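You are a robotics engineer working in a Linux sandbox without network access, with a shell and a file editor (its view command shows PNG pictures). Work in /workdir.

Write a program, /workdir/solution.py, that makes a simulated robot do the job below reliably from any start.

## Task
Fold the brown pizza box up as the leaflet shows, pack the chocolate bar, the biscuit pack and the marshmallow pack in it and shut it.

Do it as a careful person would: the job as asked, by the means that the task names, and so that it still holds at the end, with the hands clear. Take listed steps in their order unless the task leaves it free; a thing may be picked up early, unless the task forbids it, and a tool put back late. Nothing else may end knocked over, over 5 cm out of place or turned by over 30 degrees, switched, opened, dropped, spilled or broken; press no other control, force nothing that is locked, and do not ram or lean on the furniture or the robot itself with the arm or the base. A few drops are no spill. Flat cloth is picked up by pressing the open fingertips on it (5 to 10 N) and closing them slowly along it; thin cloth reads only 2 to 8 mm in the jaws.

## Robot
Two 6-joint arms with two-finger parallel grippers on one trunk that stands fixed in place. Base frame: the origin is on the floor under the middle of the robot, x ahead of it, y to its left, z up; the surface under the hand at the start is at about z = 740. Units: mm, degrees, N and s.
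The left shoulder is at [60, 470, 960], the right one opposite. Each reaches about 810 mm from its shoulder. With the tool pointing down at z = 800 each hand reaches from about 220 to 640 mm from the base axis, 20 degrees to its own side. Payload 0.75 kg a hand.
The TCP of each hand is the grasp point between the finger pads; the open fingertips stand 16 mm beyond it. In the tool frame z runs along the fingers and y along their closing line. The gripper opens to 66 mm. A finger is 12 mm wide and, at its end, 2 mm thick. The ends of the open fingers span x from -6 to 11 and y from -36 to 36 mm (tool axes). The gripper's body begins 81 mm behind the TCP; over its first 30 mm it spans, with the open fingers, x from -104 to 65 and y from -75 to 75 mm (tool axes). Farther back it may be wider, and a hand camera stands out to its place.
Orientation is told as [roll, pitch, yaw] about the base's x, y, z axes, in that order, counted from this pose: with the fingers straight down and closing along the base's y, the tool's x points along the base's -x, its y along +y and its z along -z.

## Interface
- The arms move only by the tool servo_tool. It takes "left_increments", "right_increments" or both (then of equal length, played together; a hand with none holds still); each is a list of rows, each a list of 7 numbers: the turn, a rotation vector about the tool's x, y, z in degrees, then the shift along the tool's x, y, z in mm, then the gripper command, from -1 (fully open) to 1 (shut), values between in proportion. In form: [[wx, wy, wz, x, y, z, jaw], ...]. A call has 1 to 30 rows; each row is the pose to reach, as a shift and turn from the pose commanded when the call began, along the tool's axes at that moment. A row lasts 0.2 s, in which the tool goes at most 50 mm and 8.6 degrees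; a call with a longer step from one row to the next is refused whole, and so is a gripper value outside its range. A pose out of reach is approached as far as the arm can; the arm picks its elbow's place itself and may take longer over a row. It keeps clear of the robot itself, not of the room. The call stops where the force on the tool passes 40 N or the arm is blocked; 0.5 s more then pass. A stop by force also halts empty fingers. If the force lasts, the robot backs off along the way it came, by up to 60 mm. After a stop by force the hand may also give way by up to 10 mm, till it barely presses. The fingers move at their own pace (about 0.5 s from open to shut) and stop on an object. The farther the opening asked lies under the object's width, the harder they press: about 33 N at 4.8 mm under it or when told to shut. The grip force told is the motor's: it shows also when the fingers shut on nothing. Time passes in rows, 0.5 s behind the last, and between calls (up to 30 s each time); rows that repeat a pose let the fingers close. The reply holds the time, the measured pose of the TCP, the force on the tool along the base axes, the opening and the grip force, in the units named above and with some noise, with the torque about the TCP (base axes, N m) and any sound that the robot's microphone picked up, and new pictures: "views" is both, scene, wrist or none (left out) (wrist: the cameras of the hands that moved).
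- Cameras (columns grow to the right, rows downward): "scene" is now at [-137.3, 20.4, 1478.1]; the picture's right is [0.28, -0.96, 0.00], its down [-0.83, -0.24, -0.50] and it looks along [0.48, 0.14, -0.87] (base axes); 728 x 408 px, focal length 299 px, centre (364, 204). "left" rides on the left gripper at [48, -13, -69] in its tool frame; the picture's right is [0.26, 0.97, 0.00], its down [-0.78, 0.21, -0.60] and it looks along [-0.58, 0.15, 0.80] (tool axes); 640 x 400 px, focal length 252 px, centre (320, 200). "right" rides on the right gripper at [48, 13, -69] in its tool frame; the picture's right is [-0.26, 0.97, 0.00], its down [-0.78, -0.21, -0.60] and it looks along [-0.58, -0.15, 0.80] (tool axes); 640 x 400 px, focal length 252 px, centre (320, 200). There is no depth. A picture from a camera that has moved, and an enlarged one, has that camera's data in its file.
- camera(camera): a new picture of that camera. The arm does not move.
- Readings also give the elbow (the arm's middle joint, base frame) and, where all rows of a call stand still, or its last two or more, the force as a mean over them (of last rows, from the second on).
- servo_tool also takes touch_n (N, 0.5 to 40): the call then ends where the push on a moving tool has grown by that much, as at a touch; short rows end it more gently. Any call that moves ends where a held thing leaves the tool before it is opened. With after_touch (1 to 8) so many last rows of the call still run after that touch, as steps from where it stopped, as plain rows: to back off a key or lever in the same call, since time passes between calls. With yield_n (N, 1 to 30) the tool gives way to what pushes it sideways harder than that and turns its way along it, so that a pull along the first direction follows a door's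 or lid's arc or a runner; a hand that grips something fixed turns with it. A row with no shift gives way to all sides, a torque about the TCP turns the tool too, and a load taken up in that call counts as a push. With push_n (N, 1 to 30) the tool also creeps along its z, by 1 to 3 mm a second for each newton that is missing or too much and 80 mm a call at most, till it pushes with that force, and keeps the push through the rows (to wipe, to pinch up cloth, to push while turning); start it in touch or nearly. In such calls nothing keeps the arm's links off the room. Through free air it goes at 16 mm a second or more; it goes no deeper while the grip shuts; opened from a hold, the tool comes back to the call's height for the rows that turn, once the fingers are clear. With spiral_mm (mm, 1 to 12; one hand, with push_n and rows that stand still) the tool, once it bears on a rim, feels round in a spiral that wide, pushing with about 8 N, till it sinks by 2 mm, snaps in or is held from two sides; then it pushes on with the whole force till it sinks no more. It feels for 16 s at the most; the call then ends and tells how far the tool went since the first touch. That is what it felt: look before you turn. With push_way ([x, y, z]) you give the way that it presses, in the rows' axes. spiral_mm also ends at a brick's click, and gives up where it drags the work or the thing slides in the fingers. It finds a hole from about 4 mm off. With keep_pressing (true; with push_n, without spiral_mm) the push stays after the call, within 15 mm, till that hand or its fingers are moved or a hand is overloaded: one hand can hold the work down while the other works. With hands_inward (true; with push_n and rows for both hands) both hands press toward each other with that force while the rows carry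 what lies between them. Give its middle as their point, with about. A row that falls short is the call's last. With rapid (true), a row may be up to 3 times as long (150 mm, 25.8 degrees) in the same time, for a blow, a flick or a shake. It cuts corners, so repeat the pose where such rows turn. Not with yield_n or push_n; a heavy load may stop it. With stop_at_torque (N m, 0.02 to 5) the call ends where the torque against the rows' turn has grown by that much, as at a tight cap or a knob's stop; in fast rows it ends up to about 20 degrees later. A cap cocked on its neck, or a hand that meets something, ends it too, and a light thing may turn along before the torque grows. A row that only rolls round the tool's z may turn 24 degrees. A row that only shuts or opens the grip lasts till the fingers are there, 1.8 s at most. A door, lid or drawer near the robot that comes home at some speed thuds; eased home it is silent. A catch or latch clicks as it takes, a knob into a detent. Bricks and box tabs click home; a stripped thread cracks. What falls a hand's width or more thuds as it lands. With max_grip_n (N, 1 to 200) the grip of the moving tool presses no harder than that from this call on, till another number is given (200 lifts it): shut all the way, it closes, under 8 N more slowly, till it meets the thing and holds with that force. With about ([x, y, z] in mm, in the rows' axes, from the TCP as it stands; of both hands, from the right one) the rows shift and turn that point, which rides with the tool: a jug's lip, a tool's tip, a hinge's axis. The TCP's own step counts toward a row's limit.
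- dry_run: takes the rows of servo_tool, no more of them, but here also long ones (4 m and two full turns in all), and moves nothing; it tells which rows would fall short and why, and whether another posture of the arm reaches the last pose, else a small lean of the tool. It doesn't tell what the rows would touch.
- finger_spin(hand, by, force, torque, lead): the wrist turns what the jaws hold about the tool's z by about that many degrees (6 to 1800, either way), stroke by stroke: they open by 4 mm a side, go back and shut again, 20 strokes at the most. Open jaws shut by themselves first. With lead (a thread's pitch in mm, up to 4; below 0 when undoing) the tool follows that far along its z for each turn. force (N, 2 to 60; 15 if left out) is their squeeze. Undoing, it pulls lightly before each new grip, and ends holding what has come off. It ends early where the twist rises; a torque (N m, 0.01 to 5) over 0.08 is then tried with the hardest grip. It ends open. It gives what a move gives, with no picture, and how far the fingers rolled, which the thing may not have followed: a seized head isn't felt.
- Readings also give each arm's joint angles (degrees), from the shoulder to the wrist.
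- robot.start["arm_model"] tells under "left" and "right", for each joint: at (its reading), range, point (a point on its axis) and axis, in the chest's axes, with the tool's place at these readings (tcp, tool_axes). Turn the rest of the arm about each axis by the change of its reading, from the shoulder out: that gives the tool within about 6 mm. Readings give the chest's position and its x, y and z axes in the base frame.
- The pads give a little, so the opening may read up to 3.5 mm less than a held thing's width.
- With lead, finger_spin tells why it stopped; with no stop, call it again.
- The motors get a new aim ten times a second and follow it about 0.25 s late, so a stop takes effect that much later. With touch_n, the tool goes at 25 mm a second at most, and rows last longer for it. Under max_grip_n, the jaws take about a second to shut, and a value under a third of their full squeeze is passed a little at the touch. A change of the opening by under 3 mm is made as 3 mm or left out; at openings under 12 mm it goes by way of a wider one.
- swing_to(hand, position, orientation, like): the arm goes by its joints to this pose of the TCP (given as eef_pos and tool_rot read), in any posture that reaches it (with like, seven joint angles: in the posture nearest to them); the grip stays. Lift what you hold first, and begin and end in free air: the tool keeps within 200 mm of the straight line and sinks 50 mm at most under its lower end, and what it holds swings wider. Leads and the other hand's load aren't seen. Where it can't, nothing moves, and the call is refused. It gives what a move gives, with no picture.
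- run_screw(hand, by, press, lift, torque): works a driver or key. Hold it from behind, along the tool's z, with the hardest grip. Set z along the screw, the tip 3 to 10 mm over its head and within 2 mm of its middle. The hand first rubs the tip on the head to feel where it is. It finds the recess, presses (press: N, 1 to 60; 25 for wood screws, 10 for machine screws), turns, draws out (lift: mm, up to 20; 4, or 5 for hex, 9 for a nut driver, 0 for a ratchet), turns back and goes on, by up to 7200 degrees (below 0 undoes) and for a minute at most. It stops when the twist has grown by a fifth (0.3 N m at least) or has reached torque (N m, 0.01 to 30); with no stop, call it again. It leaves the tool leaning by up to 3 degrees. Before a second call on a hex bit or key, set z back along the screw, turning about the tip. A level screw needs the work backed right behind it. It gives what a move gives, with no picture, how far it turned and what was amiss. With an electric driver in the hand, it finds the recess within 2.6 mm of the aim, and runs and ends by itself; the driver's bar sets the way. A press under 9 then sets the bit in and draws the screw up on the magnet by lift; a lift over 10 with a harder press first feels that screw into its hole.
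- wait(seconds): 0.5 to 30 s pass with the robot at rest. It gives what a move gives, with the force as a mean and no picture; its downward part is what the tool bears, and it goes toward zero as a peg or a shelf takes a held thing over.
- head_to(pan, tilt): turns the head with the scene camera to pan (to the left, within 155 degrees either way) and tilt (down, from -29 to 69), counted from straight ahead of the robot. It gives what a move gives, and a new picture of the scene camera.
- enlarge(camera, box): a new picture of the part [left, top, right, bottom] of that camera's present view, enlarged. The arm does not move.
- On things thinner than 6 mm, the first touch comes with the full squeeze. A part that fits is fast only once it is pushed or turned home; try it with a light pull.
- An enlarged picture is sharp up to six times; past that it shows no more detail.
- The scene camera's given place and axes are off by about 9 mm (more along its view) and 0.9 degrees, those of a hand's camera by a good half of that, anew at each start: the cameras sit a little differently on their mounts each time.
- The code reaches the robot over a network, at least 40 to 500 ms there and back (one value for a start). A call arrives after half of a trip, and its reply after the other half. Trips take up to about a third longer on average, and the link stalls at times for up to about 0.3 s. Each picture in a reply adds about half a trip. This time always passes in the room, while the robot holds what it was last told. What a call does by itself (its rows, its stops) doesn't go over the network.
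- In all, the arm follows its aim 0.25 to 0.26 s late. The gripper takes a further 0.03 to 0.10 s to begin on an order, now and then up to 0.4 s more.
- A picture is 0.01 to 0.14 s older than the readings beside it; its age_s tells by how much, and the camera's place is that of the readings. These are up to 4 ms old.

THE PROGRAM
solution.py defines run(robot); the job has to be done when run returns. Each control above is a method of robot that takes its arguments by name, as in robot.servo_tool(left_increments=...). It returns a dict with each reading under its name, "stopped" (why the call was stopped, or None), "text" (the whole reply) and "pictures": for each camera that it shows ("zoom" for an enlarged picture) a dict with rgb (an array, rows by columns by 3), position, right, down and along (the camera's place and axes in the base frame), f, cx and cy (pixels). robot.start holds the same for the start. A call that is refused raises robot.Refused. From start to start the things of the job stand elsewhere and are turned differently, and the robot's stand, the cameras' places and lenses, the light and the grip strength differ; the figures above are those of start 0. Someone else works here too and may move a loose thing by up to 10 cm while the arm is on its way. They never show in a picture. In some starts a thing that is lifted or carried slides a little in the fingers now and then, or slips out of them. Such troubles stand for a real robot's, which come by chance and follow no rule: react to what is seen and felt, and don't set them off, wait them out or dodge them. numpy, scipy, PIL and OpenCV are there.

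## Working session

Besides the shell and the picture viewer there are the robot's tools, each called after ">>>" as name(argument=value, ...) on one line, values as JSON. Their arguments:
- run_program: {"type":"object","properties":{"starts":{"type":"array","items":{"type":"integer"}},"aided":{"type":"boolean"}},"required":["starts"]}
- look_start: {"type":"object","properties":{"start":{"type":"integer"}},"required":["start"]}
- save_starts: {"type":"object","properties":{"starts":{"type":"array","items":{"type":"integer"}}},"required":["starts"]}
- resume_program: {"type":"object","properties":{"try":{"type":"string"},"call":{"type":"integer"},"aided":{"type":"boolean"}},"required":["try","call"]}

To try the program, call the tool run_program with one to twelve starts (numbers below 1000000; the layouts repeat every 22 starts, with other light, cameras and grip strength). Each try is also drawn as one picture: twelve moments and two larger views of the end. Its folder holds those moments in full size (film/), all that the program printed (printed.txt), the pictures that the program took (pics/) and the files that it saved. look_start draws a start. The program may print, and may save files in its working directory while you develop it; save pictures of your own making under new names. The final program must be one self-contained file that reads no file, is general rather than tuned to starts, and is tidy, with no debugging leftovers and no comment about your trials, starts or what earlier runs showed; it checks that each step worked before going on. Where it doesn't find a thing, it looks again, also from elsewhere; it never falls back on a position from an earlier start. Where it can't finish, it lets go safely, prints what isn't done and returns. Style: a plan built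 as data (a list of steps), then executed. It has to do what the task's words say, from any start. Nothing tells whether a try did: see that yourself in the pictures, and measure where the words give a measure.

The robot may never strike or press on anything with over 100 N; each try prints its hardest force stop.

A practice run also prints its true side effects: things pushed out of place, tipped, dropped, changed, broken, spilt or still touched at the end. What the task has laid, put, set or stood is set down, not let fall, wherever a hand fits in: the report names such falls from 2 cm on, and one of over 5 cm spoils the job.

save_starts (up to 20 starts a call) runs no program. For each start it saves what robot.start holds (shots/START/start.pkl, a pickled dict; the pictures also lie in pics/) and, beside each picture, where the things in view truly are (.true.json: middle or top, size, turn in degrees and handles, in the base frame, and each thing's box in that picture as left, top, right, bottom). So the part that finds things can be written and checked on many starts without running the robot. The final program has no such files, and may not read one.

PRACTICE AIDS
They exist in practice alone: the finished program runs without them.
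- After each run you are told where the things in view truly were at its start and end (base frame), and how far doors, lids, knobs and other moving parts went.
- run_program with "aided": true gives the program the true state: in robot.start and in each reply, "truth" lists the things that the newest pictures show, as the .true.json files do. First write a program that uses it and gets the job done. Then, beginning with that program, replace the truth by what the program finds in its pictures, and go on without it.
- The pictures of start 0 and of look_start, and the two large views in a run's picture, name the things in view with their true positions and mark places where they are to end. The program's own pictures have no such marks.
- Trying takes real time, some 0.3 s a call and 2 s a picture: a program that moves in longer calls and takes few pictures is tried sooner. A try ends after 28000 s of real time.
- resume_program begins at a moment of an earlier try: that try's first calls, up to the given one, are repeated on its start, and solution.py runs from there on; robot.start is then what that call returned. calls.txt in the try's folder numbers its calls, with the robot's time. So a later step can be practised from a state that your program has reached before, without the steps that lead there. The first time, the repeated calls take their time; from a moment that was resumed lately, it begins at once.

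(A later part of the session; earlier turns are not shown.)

```bash
cd /workdir; ./S 070 "TROUBLE|STOP|END"; cat runs/070*/log.txt | grep TRY | awk '{$1="";$2="";print}' | sed 's/  */ /g; s/\[ /[/; s/lean //; s/pre //' | sort -s -k1,1n | cut -c1-80
```

```text
# 070_start15
237 STOP stopped in row 2 (right hand): the force on the tool passed its limit at 52 N (the readings are from after the stop); th
237 TROUBLE perform trial move <run_path>.Stopped: a move was stopped: stopped in row 2 (right hand): the force on the tool passed its limit at 52 N (the readings are fro
458 STOP stopped in row 2 (right hand): the force on the tool passed its limit at 51 N (the readings are from after the stop); th
458 TROUBLE perform trial move <run_path>.Stopped: a move was stopped: stopped in row 2 (right hand): the force on the tool passed its limit at 51 N (the readings are fro
461 END t 1115.3
# 070_start4
116 STOP stopped in row 2 (right hand): the force on the tool passed its limit at 52 N (the readings are from after the stop); th
116 TROUBLE perform trial move <run_path>.Stopped: a move was stopped: stopped in row 2 (right hand): the force on the tool passed its limit at 52 N (the readings are fro
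225 STOP stopped in row 2 (right hand): the force on the tool passed its limit at 50 N (the readings are from after the stop); th
225 TROUBLE perform trial move <run_path>.Stopped: a move was stopped: stopped in row 2 (right hand): the force on the tool passed its limit at 50 N (the readings are fro
228 END t 523.9
# 070_start7
235 STOP stopped in row 2 (right hand): the force on the tool passed its limit at 54 N (the readings are from after the stop); th
235 TROUBLE perform trial move <run_path>.Stopped: a move was stopped: stopped in row 2 (right hand): the force on the tool passed its limit at 54 N (the readings are fro
642 STOP stopped in row 2 (right hand): the force on the tool passed its limit at 50 N (the readings are from after the stop); th
642 TROUBLE perform trial move <run_path>.Stopped: a move was stopped: stopped in row 2 (right hand): the force on the tool passed its limit at 50 N (the readings are fro
645 END t 1211.0
 0 ls 35 r0 -2.8 0.0 a 4.6 11.8 w -1.3 -6.8 -7.2 g 10 10 F [-8 -4 18]
 0 rs 20 r0 -0.7 5.9 a 12.3 20.4 w -0.9 -1.3 -1.7 g 9 9 F [1 0 24]
 0 lw 15 r0 -1.7 0.0 a 6.9 0.0 w -0.1 -0.4 -15.3 g 10 0 F [2 0 23]
 0 ls 15 r0 -2.3 0.0 a 5.9 13.5 w -3.7 -6.4 -6.8 g 9 9 F [-6 -5 19]
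 0 rs 15 r0 -1.3 7.9 a 13.9 21.9 w -2.9 -3.3 -3.7 g 10 9 F [0 -1 23]
 0 lw 15 r0 -1.9 3.5 a 10.7 18.7 w 0.3 0.3 -0.4 g 9 10 F [-7 -2 21]
 0 ls 15 r0 -1.6 0.0 a 6.4 14.1 w -4.3 -4.5 -4.9 g 9 9 F [-6 -4 18]
 0 ls 15 r0 -2.2 0.0 a 4.6 11.8 w -2.0 -8.7 -8.9 g 10 9 F [-7 -6 22]
 0 ls 15 r0 -1.8 0.0 a 6.9 14.9 w -1.2 -1.4 -1.8 g 9 10 F [-10 -7 21]
 0 rs 20 r0 -0.5 5.6 a 11.7 19.6 w -1.8 -2.2 -2.6 g 10 9 F [-1 -1 23]
 0 lw 15 r0 -1.3 2.3 a 9.0 16.6 w -5.5 -5.9 -6.3 g 9 10 F [-4 -2 20]
 0 ls 15 r0 -2.3 0.0 a 6.7 14.6 w -0.8 -1.0 -1.8 g 8 9 F [-8 -6 20]
 0 rs 15 r0 -0.9 7.7 a 14.0 21.9 w -1.8 -2.2 -2.6 g 9 9 F [0 1 21]
 0 lw 15 r0 -1.6 5.5 a 11.8 19.7 w -5.5 -6.1 -6.5 g 9 10 F [-4 -4 21]
 0 rw 30 r0 2.2 0.3 a 0.3 0.3 w -5.5 -15.1 -15.3 g 0 0 F [3 1 3]
 0 flap 5 r0 -2.0 0.1 a 6.2 14.8 w -1.2 -1.4 -2.0 g 9 9 F [0 0 21]
 1 ls 35 r0 -2.3 0.0 a 6.3 13.1 w -0.9 -7.6 -8.0 g 9 9 F [-5 -2 16]
 1 rs 20 r0 -1.6 6.1 a 12.7 20.7 w -2.1 -3.7 -4.1 g 8 9 F [0 0 22]
 1 lw 15 r0 -1.8 0.0 a 7.7 15.4 w -2.0 -4.7 -5.1 g 10 8 F [-7 -2 19]
 1 ls 15 r0 -1.8 0.0 a 6.7 13.8 w -0.5 -8.0 -8.0 g 9 10 F [-5 -3 19]
 1 rs 15 r0 -1.2 7.9 a 14.7 23.0 w -1.7 -2.9 -3.7 g 9 9 F [1 0 28]
 1 lw 15 r0 -1.6 5.2 a 12.0 19.5 w -2.0 -6.7 -7.5 g 9 9 F [-3 0 14]
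 1 ls 15 r0 -1.8 0.0 a 6.8 14.3 w -0.9 -7.0 -7.2 g 9 9 F [-9 -6 20]
 1 ls 15 r0 -2.2 0.0 a 6.3 12.6 w -1.2 -11.0 -11.4 g 9 8 F [-8 -6 16]
 1 ls 15 r0 -2.3 0.1 a 6.0 12.6 w -1.8 -10.6 -11.4 g 12 10 F [-10 -6 22]
 1 rs 20 r0 -1.0 0.0 a 7.8 16.0 w -2.2 -4.2 -4.6 g 9 10 F [1 1 21]
 1 lw 15 r0 -1.5 3.1 a 9.5 16.6 w -5.5 -10.9 -11.1 g 10 8 F [-7 -2 17]
 1 ls 15 r0 -1.8 0.1 a 6.9 13.9 w -1.4 -7.8 -8.2 g 10 10 F [-5 -4 18]
 1 rs 15 r0 -0.9 6.1 a 13.3 21.0 w 0.2 -1.4 -1.8 g 9 10 F [1 0 22]
 1 lw 15 r0 -1.7 6.1 a 12.3 19.6 w -5.9 -9.9 -10.1 g 10 9 F [-7 -4 20]
 1 rw 30 r0 2.2 0.3 a 0.0 0.0 w -5.9 -14.3 -15.1 g 0 0 F [0 0 21]
 1 flap 5 r0 -1.7 0.1 a 7.7 15.1 w 0.0 -5.2 -5.4 g 8 8 F [0 1 23]
 2 ls 35 r0 -2.8 0.0 a 6.4 12.6 w -2.9 -10.7 -11.5 g 13 10 F [-7 -2 20]
 2 rs 20 r0 -0.8 0.0 a 9.1 16.9 w -0.5 -1.3 -1.7 g 9 9 F [3 3 25]
 2 lw 15 r0 -1.7 1.6 a 8.9 16.4 w -3.9 -8.2 -8.6 g 9 9 F [-7 -2 14]
 2 ls 15 r0 -1.7 0.0 a 6.3 12.9 w -4.1 -12.2 -12.2 g 8 8 F [-8 -4 16]
 2 rs 15 r0 -1.0 6.8 a 13.7 21.5 w -1.3 -1.7 -2.5 g 9 9 F [1 0 22]
 2 lw 15 r0 -1.8 5.9 a 13.1 20.2 w -3.9 -8.6 -9.0 g 9 9 F [-6 -2 17]
 2 ls 15 r0 -1.8 0.0 a 7.2 13.8 w -2.6 -10.2 -10.4 g 12 11 F [-2 -2 17]
 2 rs 20 r0 -1.3 0.0 a 8.3 14.7 w -0.1 -3.9 -4.3 g 9 9 F [3 4 25]
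 2 ls 15 r0 -1.8 0.0 a 7.0 12.9 w -5.1 -12.1 -12.3 g 7 7 F [-9 -7 21]
 2 rs 15 r0 -1.3 0.1 a 8.6 16.2 w -0.9 -4.3 -4.9 g 9 9 F [1 2 28]
 2 ls 15 r0 -1.8 0.0 a 6.2 12.9 w -5.4 -13.0 -13.2 g 6 6 F [-8 -4 19]
 2 rs 20 r0 -0.7 1.6 a 9.1 16.7 w -2.4 -2.8 -3.2 g 8 10 F [0 0 23]
 2 lw 15 r0 -1.5 0.1 a 8.7 16.4 w 1.5 -1.7 -2.5 g 9 10 F [-5 -3 17]
 2 ls 15 r0 -1.3 0.0 a 7.7 14.4 w -4.2 -9.0 -9.4 g 9 9 F [-9 -7 21]
 2 rs 15 r0 -1.0 6.7 a 13.7 21.5 w -2.2 -2.8 -3.2 g 9 9 F [0 0 24]
 2 lw 15 r0 -1.3 3.4 a 10.8 19.2 w 1.7 -0.7 -0.9 g 10 9 F [-7 -3 16]
 2 rw 30 r0 -1.8 0.0 a 0.0 0.0 w -4.7 -13.7 -13.7 g 0 0 F [1 1 0]
 2 flap 5 r0 -2.2 1.1 a 7.6 15.0 w -1.6 -7.0 -7.4 g 9 9 F [1 2 21]
 3 ls 35 r0 -2.3 0.0 a 5.3 11.6 w -7.2 -12.2 -12.2 g 5 5 F [-8 -2 20]
 3 rs 20 r0 -0.4 2.6 a 9.3 17.2 w -0.2 -0.9 -1.3 g 13 11 F [8 3 24]
 3 lw 15 r0 -1.6 0.1 a 6.9 14.3 w 1.1 -5.1 -6.3 g 12 11 F [-9 -2 18]
 3 ls 15 r0 -2.3 0.0 a 5.0 12.3 w -7.2 -10.3 -10.7 g 12 12 F [-12 -5 24]
 3 rs 15 r0 -1.1 7.3 a 13.7 21.5 w -3.7 -4.1 -4.8 g 11 12 F [7 5 25]
 3 lw 15 r0 -1.3 2.9 a 9.1 17.6 w 1.5 -3.2 -3.9 g 12 11 F [-9 -2 23]
 3 ls 15 r0 -2.0 0.1 a 5.2 11.7 w -6.6 -12.9 -12.9 g 8 7 F [-10 -3 22]
 3 rs 20 r0 -0.8 0.1 a 7.6 15.1 w -3.0 -5.4 -5.8 g 12 12 F [6 5 25]
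 3 ls 15 r0 -1.7 0.0 a 5.2 11.3 w -8.1 -13.5 -13.5 g 2 2 F [-6 -2 19]
 3 rs 15 r0 -1.3 2.7 a 9.3 17.0 w -0.5 -4.9 -5.4 g 10 11 F [7 6 25]
 3 ls 15 r0 -1.7 0.0 a 5.4 12.5 w 1.4 -9.8 -10.2 g 10 9 F [-11 -3 25]
 3 rs 20 r0 -0.8 3.3 a 9.8 17.7 w -1.4 -1.8 -2.2 g 13 12 F [5 3 27]
 3 lw 15 r0 -2.0 2.0 a 7.4 14.6 w -2.1 -9.7 -9.9 g 13 11 F [-9 -2 23]
 3 rw 10 r0 -1.6 0.0 a 6.3 15.0 w -0.3 -0.5 -1.1 g 11 13 F [8 4 28]
 3 ls 15 r0 -2.3 0.1 a 5.1 12.0 w -0.2 -12.8 -13.0 g 6 5 F [-10 -3 18]
 3 rs 15 r0 -1.0 7.3 a 13.8 21.4 w -3.2 -4.2 -4.8 g 12 12 F [6 3 21]
 3 lw 15 r0 -1.7 5.2 a 10.4 17.7 w -3.5 -10.7 -11.1 g 12 10 F [-9 -4 20]
 3 rw 30 r0 -1.7 0.1 a 6.1 14.8 w 1.1 0.9 0.3 g 12 13 F [10 3 28]
 3 flap 5 r0 -1.7 1.8 a 7.7 15.7 w -0.6 -3.6 -4.0 g 12 11 F [3 6 26]
 4 ls 35 r0 -1.3 0.1 a 6.3 13.8 w -0.5 -1.7 -2.1 g 12 12 F [-12 -5 23]
 4 rs 20 r0 -0.6 3.4 a 9.7 17.3 w -2.5 -2.9 -3.3 g 11 12 F [7 1 24]
 4 lw 15 r0 -2.1 0.0 a 5.5 12.6 w -9.0 -9.4 -9.8 g 12 12 F [-10 -3 22]
 4 rw 10 r0 -1.7 0.0 a 6.6 14.5 w -1.2 -1.2 -2.0 g 11 12 F [9 5 31]
 4 ls 15 r0 -2.3 0.0 a 5.6 13.7 w 0.2 -1.3 -2.1 g 12 13 F [-10 -4 22]
 4 rs 15 r0 -0.6 7.4 a 13.7 21.3 w -3.7 -4.1 -4.4 g 13 12 F [5 3 26]
 4 lw 15 r0 -1.4 3.6 a 10.0 17.5 w -5.5 -6.3 -6.3 g 11 11 F [-8 -3 21]
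 4 rw 10 r0 -1.2 0.1 a 6.7 15.2 w 1.1 0.7 0.3 g 10 11 F [11 4 26]
 4 ls 15 r0 -2.3 0.0 a 5.1 13.3 w -0.9 -2.4 -2.8 g 12 11 F [-8 -3 21]
 4 ls 15 r0 -2.3 0.0 a 5.3 12.9 w -1.6 -3.7 -4.3 g 10 12 F [-9 -2 22]
 4 ls 15 r0 -2.3 0.0 a 4.7 11.4 w -9.2 -11.6 -11.8 g 8 7 F [-11 -6 19]
 4 rs 20 r0 -1.1 3.4 a 9.5 17.9 w -0.6 -1.0 -1.4 g 10 12 F [6 2 23]
 4 lw 15 r0 -2.3 1.8 a 5.7 1.1 w -11.5 -13.1 -14.9 g 2 0 F [-7 -4 24]
 4 ls 15 r0 -2.3 0.0 a 5.1 12.0 w -10.6 -11.2 -11.4 g 7 6 F [-11 -5 19]
 4 rs 15 r0 -1.4 7.4 a 13.5 21.3 w -3.8 -4.8 -5.0 g 13 11 F [6 4 21]
 4 lw 15 r0 -2.1 5.4 a 10.6 17.6 w -2.3 -11.3 -11.5 g 12 12 F [-10 -4 20]
 4 rw 30 r0 2.2 0.6 a 0.6 0.6 w -10.7 -13.7 -14.1 g 0 0 F [2 0 2]
 4 flap 5 r0 -2.3 0.1 a 6.6 14.8 w -0.4 -0.8 -1.2 g 12 11 F [0 4 22]
 5 ls 35 r0 -1.8 0.0 a 6.2 12.8 w -2.1 -9.9 -10.7 g 9 8 F [-9 -3 20]
 5 rs 20 r0 -1.0 3.9 a 10.4 18.3 w -2.1 -2.9 -3.7 g 5 9 F [3 0 21]
 5 lw 15 r0 -1.6 0.1 a 0.0 0.0 w -5.5 -14.1 -14.5 g 0 0 F [-5 -2 14]
 5 ls 15 r0 -2.3 0.0 a 6.0 12.2 w -0.9 -13.8 -13.8 g 4 4 F [-11 -6 16]
 5 rs 15 r0 -1.3 7.5 a 14.9 22.3 w -2.9 -4.1 -4.4 g 7 6 F [0 -1 22]
 5 lw 15 r0 -1.4 4.2 a 1.7 2.0 w -10.2 -14.5 -14.9 g 0 0 F [-2 0 18]
 5 ls 15 r0 -2.1 0.0 a -0.0 0.0 w -3.0 -14.2 -14.6 g 0 0 F [-8 -5 15]
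 5 ls 15 r0 -1.3 0.0 a 6.9 12.9 w -4.3 -12.9 -13.1 g 7 6 F [-10 -6 20]
 5 ls 15 r0 -2.3 0.0 a -0.0 -0.0 w -7.4 -14.2 -14.2 g 0 0 F [-8 -5 20]
 5 rs 20 r0 -0.9 4.0 a 11.6 19.9 w -0.2 -1.0 -1.4 g 8 6 F [1 1 27]
 5 lw 15 r0 -1.8 1.4 a 7.7 14.7 w 0.1 -9.5 -9.9 g 8 7 F [-6 -1 14]
 5 ls 15 r0 -2.2 0.0 a -0.0 -0.0 w -3.2 -15.4 -15.4 g 0 0 F [-8 -4 19]
 5 rs 15 r0 -0.9 7.4 a 14.1 22.3 w -2.2 -3.0 -3.4 g 8 7 F [1 0 26]
 5 lw 15 r0 -2.3 5.4 a 11.9 18.9 w 0.7 -9.9 -10.1 g 6 6 F [-9 -4 17]
 5 rw 30 r0 2.2 0.7 a 0.3 0.3 w -4.5 -14.3 -14.3 g 0 0 F [2 0 1]
 5 flap 5 r0 -1.9 0.1 a 0.1 0.1 w -0.4 -14.4 -14.8 g 0 0 F [1 3 25]
```

```bash
cd /workdir
grep -B3 -A3 STOP runs/070_start4/log.txt | cut -c1-170 | head -16; grep -B2 -A3 STOP runs/070_start7/log.txt | cut -c1-170 | head -7; ls runs/070_start4; sed -n '108,118p' runs/070_start4/calls.txt | cut -c1-250
```

```text
102 TRY 2 rs lean 20 r0 -1.3 pre 0.0 a 8.3 14.7 w -0.1 -3.9 -4.3 g 9 9 F [ 3  4 25]
115 TRY 3 rs lean 20 r0 -0.8 pre 0.1 a 7.6 15.1 w -3.0 -5.4 -5.8 g 12 12 F [ 6  5 25]
116    TEXT ['stops so far: 1, the hardest at 52 N']
116    STOP stopped in row 2 (right hand): the force on the tool passed its limit at 52 N (the readings are from after the stop); th
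116 TROUBLE perform trial move <run_path>.Stopped: a move was stopped: stopped in row 2 (right hand): the force on the tool passed its limit at 52 N (the readings are fro
116 exc l [ -31 -131    0] [  35 -127    0] F [ 1 -2  4] w 65.9 g 0.0
116 exc r [86 41  2] [147  42  15] F [-3 -1  0] w 62.2 g 0.1
--
224    TEXT ['stops so far: 1, the hardest at 52 N']
224 TRY 3 rs lean 15 r0 -1.3 pre 2.7 a 9.3 17.0 w -0.5 -4.9 -5.4 g 10 11 F [ 7  6 25]
225    TEXT ['stops so far: 2, the hardest at 52 N']
225    STOP stopped in row 2 (right hand): the force on the tool passed its limit at 50 N (the readings are from after the stop); th
225 TROUBLE perform trial move <run_path>.Stopped: a move was stopped: stopped in row 2 (right hand): the force on the tool passed its limit at 50 N (the readings are fro
225 exc l [ -32 -131    0] [  34 -127    0] F [0 0 2] w 65.9 g 0.1
225 exc r [85 40  2] [149  41  15] F [2 3 7] w 64.9 g 0.1
234 TRY 3 rw lean 10 r0 -1.6 pre 0.0 a 6.3 15.0 w -0.3 -0.5 -1.1 g 11 13 F [ 8  4 28]
235    TEXT ['stops so far: 1, the hardest at 54 N']
235    STOP stopped in row 2 (right hand): the force on the tool passed its limit at 54 N (the readings are from after the stop); th
235 TROUBLE perform trial move <run_path>.Stopped: a move was stopped: stopped in row 2 (right hand): the force on the tool passed its limit at 54 N (the readings are fro
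235 exc l [ -31 -135    1] [  35 -128    0] F [0 0 1] w 66.0 g 0.0
235 exc r [ 77 273   1] [137 272  13] F [ 2  0 10] w 60.8 g 0.0
--
calls.txt
ck00.pkl
ck01.pkl
ck02.pkl
film
film.png
fit003_scene.jpg
fit004_left.jpg
fit004_right.jpg
fit005_left.jpg
fit005_right.jpg
fit006_left.jpg
fit006_right.jpg
fit007_left.jpg
fit007_right.jpg
fit008_left.jpg
fit008_right.jpg
fit010_scene.jpg
fit012_scene.jpg
fit016_scene.jpg
fit025_scene.jpg
fit027_scene.jpg
fit032_right.jpg
fit032_scene.jpg
fit062_right.jpg
fit062_scene.jpg
fit091_right.jpg
fit091_scene.jpg
fit120_scene.jpg
fit122_scene.jpg
fit126_scene.jpg
fit133_scene.jpg
fit135_scene.jpg
fit140_right.jpg
fit140_scene.jpg
fit170_right.jpg
fit170_scene.jpg
fit201_right.jpg
fit201_scene.jpg
log.txt
pics
printed.txt
s014.pkl
s019.pkl
s030.pkl
s116.pkl
s124.pkl
s128.pkl
s138.pkl
s225.pkl
solution.py
v003_scene.pkl
v004_left.pkl
v004_right.pkl
v005_left.pkl
v005_right.pkl
v006_left.pkl
v006_right.pkl
v007_left.pkl
v007_right.pkl
v008_left.pkl
v008_right.pkl
v010_scene.pkl
v012_scene.pkl
v016_scene.pkl
v025_scene.pkl
v027_scene.pkl
v032_right.pkl
v032_scene.pkl
v062_right.pkl
v062_scene.pkl
v091_right.pkl
v091_scene.pkl
v120_scene.pkl
v122_scene.pkl
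v126_scene.pkl
v133_scene.pkl
v135_scene.pkl
v140_right.pkl
v140_scene.pkl
v170_right.pkl
v170_scene.pkl
v201_right.pkl
v201_scene.pkl
108 255.9 s servo_tool
109 257.1 s servo_tool
110 258.4 s servo_tool
111 259.6 s servo_tool
112 260.9 s servo_tool
113 262.6 s servo_tool
114 266.3 s servo_tool
115 269.2 s servo_tool
116 270.3 s servo_tool
117 272.9 s servo_tool
118 275.7 s servo_tool
```

```bash
cd /workdir; ls; wc -l src/*; cat src/a_head.py src/b_arm.py
```

```text
L
S
__pycache__
build.py
dev
mk.sh
pics
runs
shots
solution.py
src
start0
tmp
   48 src/a_head.py
   64 src/b_arm.py
  104 src/c_card.py
  316 src/d_eye.py
  136 src/e_move.py
  815 src/f_job.py
   54 src/g_plan.py
 1537 total
"""Folds a pizza box from its flat blank, packs three packs in it and shuts it.

Lengths are in mm, angles in degrees, forces in N. The box frame has its origin on the table under the
middle of the box's floor, Y toward the lid, X toward the box's right side and Z up.
"""
import re

import cv2
import numpy as np
from scipy.spatial.transform import Rotation

TABLE = 740.
HANDS = ('left', 'right')
X, Y, Z = np.eye(3)


class Failed(Exception):
    """A step could not be done."""


class Stopped(Failed):
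    """A move ended early."""


def unit(v):
    return np.asarray(v, float) / np.linalg.norm(v)


def turn(vector):
    """The rotation matrix of a rotation vector."""
    return cv2.Rodrigues(np.radians(np.asarray(vector, float)))[0]


def turn_of(R):
    return np.degrees(Rotation.from_matrix(R).as_rotvec())


def frame(z, y):
    """Tool axes with the fingers along z, closing as nearly along y as that allows."""
    z = unit(z)
    y = unit(y - z * (y @ z))
    return np.c_[np.cross(y, z), y, z]


def wrap(angle):
    return (angle + 180) % 360 - 180


# ---------------------------------------------------------------------------------------------- arms

SHOULDER = {'left': np.array([60., 470, 960]), 'right': np.array([60., -470, 960])}
PLATE = 170., 880.                                      # front edge and top of the plate that bears the arms
UPPER_ARM, FOREARM, HAND = 305.9, 300., 199.8
DOWN = np.diag([-1., 1, -1])
FLANGE = np.array([[0., 0, 1], [0, 1, 0], [-1, 0, 0]])
STIFFNESS = np.array([3.2, 7., 4.6, 1.1, 1.9, .6])      # N m per degree
PLAY = np.array([.13, .71, .37, .12, .16, .15])         # how far friction keeps each joint behind its aim
TIP_X, TIP_Z = 3.7, 16.5                                # middle of a fingertip's edge in the tool frame


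def joints_of(hand, p, R):
    """Joint angles of the elbow-up posture."""
    W = p - HAND * R[:, 2] - SHOULDER[hand]
    D = min(np.linalg.norm(W), UPPER_ARM + FOREARM - 1)
    rise = np.arctan2(W[2], np.hypot(*W[:2])) + np.arccos((UPPER_ARM ** 2 + D * D - FOREARM ** 2) / (2 * UPPER_ARM * D))
    bend = np.arccos((D * D - UPPER_ARM ** 2 - FOREARM ** 2) / (2 * UPPER_ARM * FOREARM))
    q = np.degrees([np.arctan2(W[1], W[0]), -rise, bend])
    Q = (turn(Z * q[0]) @ turn(Y * (q[1] + q[2]))).T @ R @ FLANGE.T
    wrist = [np.arctan2(Q[1, 0], -Q[2, 0]), np.arccos(np.clip(Q[0, 0], -1, 1)), np.arctan2(Q[0, 1], Q[0, 2])]
    return np.r_[q, np.degrees(wrist)]


def chain(hand, q):
    """The tool's place and axes, and a point and the axis of each joint."""
    p, R, points, axes = SHOULDER[hand], np.eye(3), [], []
    for angle, axis, length in zip(q, (Z, Y, Y, X, Y, X), (0, UPPER_ARM, FOREARM, 0, 0, HAND)):
        R = R @ turn(axis * angle)
        points.append(p)
        axes.append(R @ axis)
        p = p + length * R[:, 0]
    return p, R @ FLANGE, np.array(points), np.array(axes)


def block(low, high):
    return np.array([[x, y, z] for x in (low[0], high[0]) for y in (low[1], high[1]) for z in (low[2], high[2])], float)


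def gripper_blocks(lens):
    return [block((-32, -75, -115), (28, 75, -81)), block((-32, -30, -230), (32, 30, -115)),
            block((-108, -24, -150), (-30, 24, -98)), block((30, lens - 12, -100), (66, lens + 12, -62))]


BLOCKS = {'left': gripper_blocks(-13), 'right': gripper_blocks(13)}
GRIPPER = {hand: np.vstack(BLOCKS[hand]) for hand in HANDS}
SKIN = {hand: np.vstack([(part[:, None] + part).reshape(-1, 3) / 2 for part in BLOCKS[hand]]) for hand in HANDS}


def arm_hulls(hand, q, width):
    """The arm as convex pieces, each given by its corners (base frame)."""
    p, R, points, _ = chain(hand, q)
    parts = [np.vstack([block((-2, s * width / 2, 17), (9.5, s * (width / 2 + 1), 17)),
                        block((-26, s * width / 2, -81), (35, s * (width / 2 + 28), -45))]) for s in (-1, 1)]
    link = block((-38,) * 3, (38,) * 3)
    return ([part @ R.T + p for part in parts + BLOCKS[hand]]
            + [np.vstack([link + points[k], link + points[k + 1]]) for k in (1, 2)])


def read_pose(reply, hand):
    return (np.array(reply[hand + '_eef_pos'], float),
            Rotation.from_euler('xyz', reply[hand + '_tool_rot'], degrees=True).as_matrix() @ DOWN)
```

```bash
cd /workdir; cat src/c_card.py src/e_move.py
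```

```text
# ------------------------------------------------------------------------------------------ the blank

def mirror(points, sx=1, sy=1):
    return [(x * sx, y * sy) for x, y in points]


def across(*points):
    return list(points) + mirror(points[::-1], -1)


CARD = 3.
SIDES = {'right': 1, 'left': -1}
EAR = [(94.5, 93.2), (141.1, 93.2), (141.1, 132), (131.3, 152.4), (94.5, 152.4)]
WING = [(87.3, 151.5), (103.5, 161), (118.5, 177), (127, 192), (130.5, 207), (130.5, 306.5), (87.3, 323)]
TAB = [(34, -201), (67.5, -201), (66.5, -206), (35, -206)]
# Each panel: the panel it hangs on, a point of its crease, the way it lies from there, its flat outlines.
# The floor's angle is how far the tray is rocked up about the back wall's crease.
PANELS = {
    'floor': (None, (0, 96.7), (0, -1), [across((93, -96.6), (93, 96.7))]),
    'front': ('floor', (0, -96.6), (0, -1), [across((93.5, -96.6), (93.5, -147.7))]),
    'rim': ('front', (0, -147.7), (0, -1), [across((89.5, -147.7), (89.5, -154.2))]),
    'inner': ('rim', (0, -154.2), (0, -1), [across((89.4, -154.2), (86.8, -202.3)), TAB, mirror(TAB, -1)]),
    'back': ('floor', (0, 96.7), (0, 1), [across((92.5, 96.7), (92.5, 147.5))]),
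    'lid': ('back', (0, 147.5), (0, 1), [across((87.3, 147.5), (87.3, 331))]),
    'flap': ('lid', (0, 331), (0, 1), [across((83.2, 331), (71, 372.7))])}
for _side, _sign in SIDES.items():
    PANELS[_side + ' side'] = ('floor', (91.5 * _sign, 0), (_sign, 0),
                               [mirror([(91.5, -93.2), (143, -93.2), (143, 93.2), (91.5, 93.2)], _sign)])
    PANELS[_side + ' front ear'] = (_side + ' side', (0, -93.2), (0, -1), [mirror(EAR, _sign, -1)])
    PANELS[_side + ' back ear'] = (_side + ' side', (0, 93.2), (0, 1), [mirror(EAR, _sign)])
    PANELS[_side + ' wing'] = ('lid', (87.3 * _sign, 0), (_sign, 0), [mirror(WING, _sign)])
NAMES = list(PANELS)
# A stretch of the cut edge that faces up when a panel stands: its ends on the flat blank.
CUT_EDGES = {}
for _side, _sign in SIDES.items():
    for _part, _ends in (('side', [(143, -85), (143, 85)]), ('front ear', [(141.1, -103), (141.1, -131)]),
                         ('back ear', [(141.1, 103), (141.1, 131)]), ('wing', [(130.5, 210), (130.5, 303)])):
        CUT_EDGES[f'{_side} {_part}'] = mirror(_ends, _sign)
SWING = {name: (-60, 110) for name in NAMES if 'ear' in name} | {'lid': (-25, 95), 'back': (0, 95), 'front': (0, 95), 'rim': (0, 95)}
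OUTLINES = [(i, np.array(points, float)) for i, name in enumerate(NAMES) for points in PANELS[name][3]]


def panel_frames(angles):
    """For each panel, the rotation and shift from the flat blank to the box frame (angles: one a panel)."""
    R, t = {None: np.eye(3)}, {None: np.zeros(3)}
    for (name, (parent, crease, way, _)), angle in zip(PANELS.items(), angles):
        crease, fold = np.array([*crease, CARD / 2]), turn(np.array([way[1], -way[0], 0]) * angle)
        R[name], t[name] = R[parent] @ fold, R[parent] @ (crease - fold @ crease) + t[parent]
    return np.array([R[name] for name in NAMES]), np.array([t[name] for name in NAMES])


def card_hulls(frames):
    return [np.vstack([np.c_[points, np.full(len(points), z)] for z in (0, CARD)]) @ frames[0][i].T + frames[1][i]
            for i, points in OUTLINES]


def edge_samples(step=5.):
    """Points on the edges of both faces of each panel: their panels, flat places and edge directions."""
    rows = []
    for i, points in OUTLINES:
        for a, b in zip(points, np.roll(points, -1, 0)):
            count = max(1, int(np.linalg.norm(b - a) / step))
            rows += [[i, *(a + (k + .5) / count * (b - a)), z, *unit(b - a), 0] for k in range(count) for z in (0, CARD)]
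    rows = np.array(rows)
    return rows[:, 0].astype(int), rows[:, 1:4], rows[:, 4:]


EDGE_PANEL, EDGE_POINT, EDGE_WAY = edge_samples()


def place(frames, panels, points):
    return np.einsum('nij,nj->ni', frames[0][panels], points) + frames[1][panels]


def on_panel(name, point, angles):
    """Where a point of the flat blank lies when the creases named stand at these angles."""
    return place(panel_frames([angles.get(k, 0.) for k in NAMES]), [NAMES.index(name)], np.array([point], float))[0]


# Each pack: its length, width and height, and the range of its hue (blue over red, counted from the card's).
PACKS = {'chocolate bar': ((125, 40, 17), (.36, 9)), 'biscuit pack': ((125, 42, 22), (-9, .12)),
         'marshmallow pack': ((125, 44, 22), (.12, .36))}


def pack_hull(name, pose, height=0.):
    length, width, tall = PACKS[name][0]
    return block((-length / 2, -width / 2, 0), (length / 2, width / 2, tall)) @ turn(Z * pose[2]).T + [*pose[:2], TABLE + height]


def finger_samples():
    """Points on the outline of the open fingertips (tool frame), edge directions and points inside."""
    rows = []
    for s in (-1, 1):
        near, far = np.array([8.8, 33.3 * s, 17.]), np.array([-1.5, 33.3 * s, 17.])
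        for start, way, spots in ((near, far - near, np.linspace(.2, .8, 6)),
                                  (far, np.array([-.14, 0, -1]), np.linspace(2, 10, 5)),
                                  (near, np.array([.2, .46 * s, -1]), np.linspace(2, 14, 7))):
            rows += [[start + u * way, unit(way), (near + far) / 2 - 10 * Z] for u in spots]
    return np.array(rows).transpose(1, 0, 2)


FINGER_POINT, FINGER_WAY, FINGER_INSIDE = finger_samples()


# --------------------------------------------------------------------------------------------- moving

OPEN = 66.


def limited(last, pose):
    """The pose, or as much of the way to it as one row can go."""
    step, twist = pose[0] - last[0], turn_of(pose[1] @ last[1].T)
    share = 1 / max(1, np.linalg.norm(step) / 49, np.linalg.norm(twist) / 8.4)
    return last[0] + share * step, turn(share * twist) @ last[1]


class Goal:
    """Where a hand is to be: its true pose, its opening and the force it is to exert (base frame).

    What is left out stays as it was. A goal marked free is reached by the joints instead of on a line.
    """

    def __init__(self, p=None, R=None, width=None, push=None, free=False):
        self.p, self.R, self.width, self.push, self.free = p, R, width, push, free

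    def after(self, last):
        return Goal(*[getattr(last, k) if getattr(self, k) is None else getattr(self, k)
                      for k in ('p', 'R', 'width', 'push')], self.free)


class Arms:
    """Moves the hands to true poses, allowing for joint offsets, joint friction and softness."""

    def __init__(self, robot, eye):
        self.robot, self.eye, self.reply = robot, eye, robot.start
        self.goal, self.sent, self.q, self.way = {}, {}, {}, {}
        for hand in HANDS:
            self.take_over(hand, min(OPEN, self.width(hand)))

    def call(self, name, **arguments):
        reply = getattr(self.robot, name)(**arguments)
        DEV.called(reply)  # DEV
        if 'left_eef_pos' in reply:
            self.reply = reply
        return reply

    def width(self, hand):
        return self.reply[hand + '_grip_width']

    def grip(self, hand):
        return self.reply[hand + '_grasp_force']

    def force(self, hand):
        return np.array(self.reply[hand + '_contact_force'], float)

    def torque(self, hand):
        return np.array(self.reply[hand + '_wrist_torque'], float)

    def pose(self, hand):
        """Where the hand truly is."""
        return chain(hand, joints_of(hand, *read_pose(self.reply, hand)) + self.eye.offsets(hand))[:2]

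    def take_over(self, hand, width):
        """Starts afresh from where the hand is read to be."""
        self.sent[hand] = read_pose(self.reply, hand)
        self.q[hand], self.way[hand] = joints_of(hand, *self.sent[hand]), np.zeros(6)
        self.goal[hand] = Goal(*self.pose(hand), width, np.zeros(3))

    def trim(self, hand):
        """In free air: takes what the hand lies off its goal into the next move."""
        if DEV.fake: return  # DEV
        (p, R), (p_goal, R_goal) = read_pose(self.reply, hand), chain(hand, self.q[hand])[:2]
        self.sent[hand] = (self.sent[hand][0] + .8 * (p - p_goal), turn(.8 * turn_of(R @ R_goal.T)) @ self.sent[hand][1])

    def rows(self, hand, goals, speed, spin):
        rows, last = [], self.goal[hand]
        for goal in goals:
            goal = goal.after(last)
            if goal.free:
                qa, qb = joints_of(hand, last.p, last.R), joints_of(hand, goal.p, goal.R)

                def between(u):
                    return chain(hand, qa + u * (qb - qa))[:2]
            else:
                def between(u):
                    return last.p + u * (goal.p - last.p), turn(u * turn_of(goal.R @ last.R.T)) @ last.R
            poses = [between(u) for u in np.linspace(0, 1, 9)]
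            count = 8 * max(max(np.linalg.norm(b[0] - a[0]) / speed, np.linalg.norm(turn_of(b[1] @ a[1].T)) / spin)
                            for a, b in zip(poses, poses[1:]))
            count = max(1, int(np.ceil(max(count, np.linalg.norm(goal.push - last.push) / 7) - 1e-3)))
            rows += [Goal(*between(u), goal.width, last.push + u * (goal.push - last.push))
                     for u in np.arange(1, count + 1) / count]
            last = goal
        return rows

    def command(self, hand, goal):
        """The pose to ask for, so that the hand comes to its goal."""
        q = joints_of(hand, goal.p, goal.R) - self.eye.offsets(hand)
        self.way[hand] = np.clip(self.way[hand] * (not goal.push.any()) + wrap(q - self.q[hand]) / .1, -1, 1)
        self.q[hand] = q
        if DEV.fake: return goal.p, goal.R  # DEV
        p, _, points, axes = chain(hand, q)
        lead = PLAY * self.way[hand] + np.cross(axes, p - points) @ goal.push / 1000 / STIFFNESS
        lead[1] -= .23 + .0031 * (np.linalg.norm((p - SHOULDER[hand])[:2]) - 450)
        lead[4] -= .12
        return chain(hand, q + lead)[:2]

    def move(self, paths, speed=28., spin=6.5, views=None, carrying=False, **options):
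        """Takes each hand named through its goals; a hand that presses on something keeps pressing."""
        paths = {hand: self.rows(hand, goals, speed, spin) for hand, goals in paths.items()}
        paths.update({hand: [goal] for hand, goal in self.goal.items() if hand not in paths and goal.push.any()})
        count = max(map(len, paths.values()))
        for first in range(0, count, 30):
            arguments = dict(options, views=views) if views and first + 30 >= count else dict(options)
            for hand, rows in paths.items():
                (p0, R0), increments = self.sent[hand], []
                for k in range(first, min(count, first + 30)):
                    self.goal[hand] = goal = rows[min(k, len(rows) - 1)]
                    self.sent[hand] = p, R = limited(self.sent[hand], self.command(hand, goal))
                    increments.append(np.r_[turn_of(R0.T @ R), R0.T @ (p - p0), 1 - 2 * goal.width / OPEN].tolist())
                arguments[hand + '_increments'] = increments
            reply = self.call('servo_tool', **arguments)
            if reply['stopped']:
                row = re.search(r'row (\d+)', reply['stopped'])
                done = first + (int(row[1]) if row else 0)
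                rest = {hand: rows[min(done, len(rows) - 1):] for hand, rows in paths.items()}
                for hand in paths:
                    self.take_over(hand, rest[hand][0].width)
                if carrying or not row or 'held thing' not in reply['stopped']:
                    raise Stopped(f'a move was stopped: {reply["stopped"]}')
                return self.move(rest, speed, spin, views, **options)
        return reply

    def attempt(self, paths, **options):
        """A move that may well be stopped; tells whether it ran to its end."""
        try:
            return bool(self.move(paths, **options))
        except Stopped:
            return False
```

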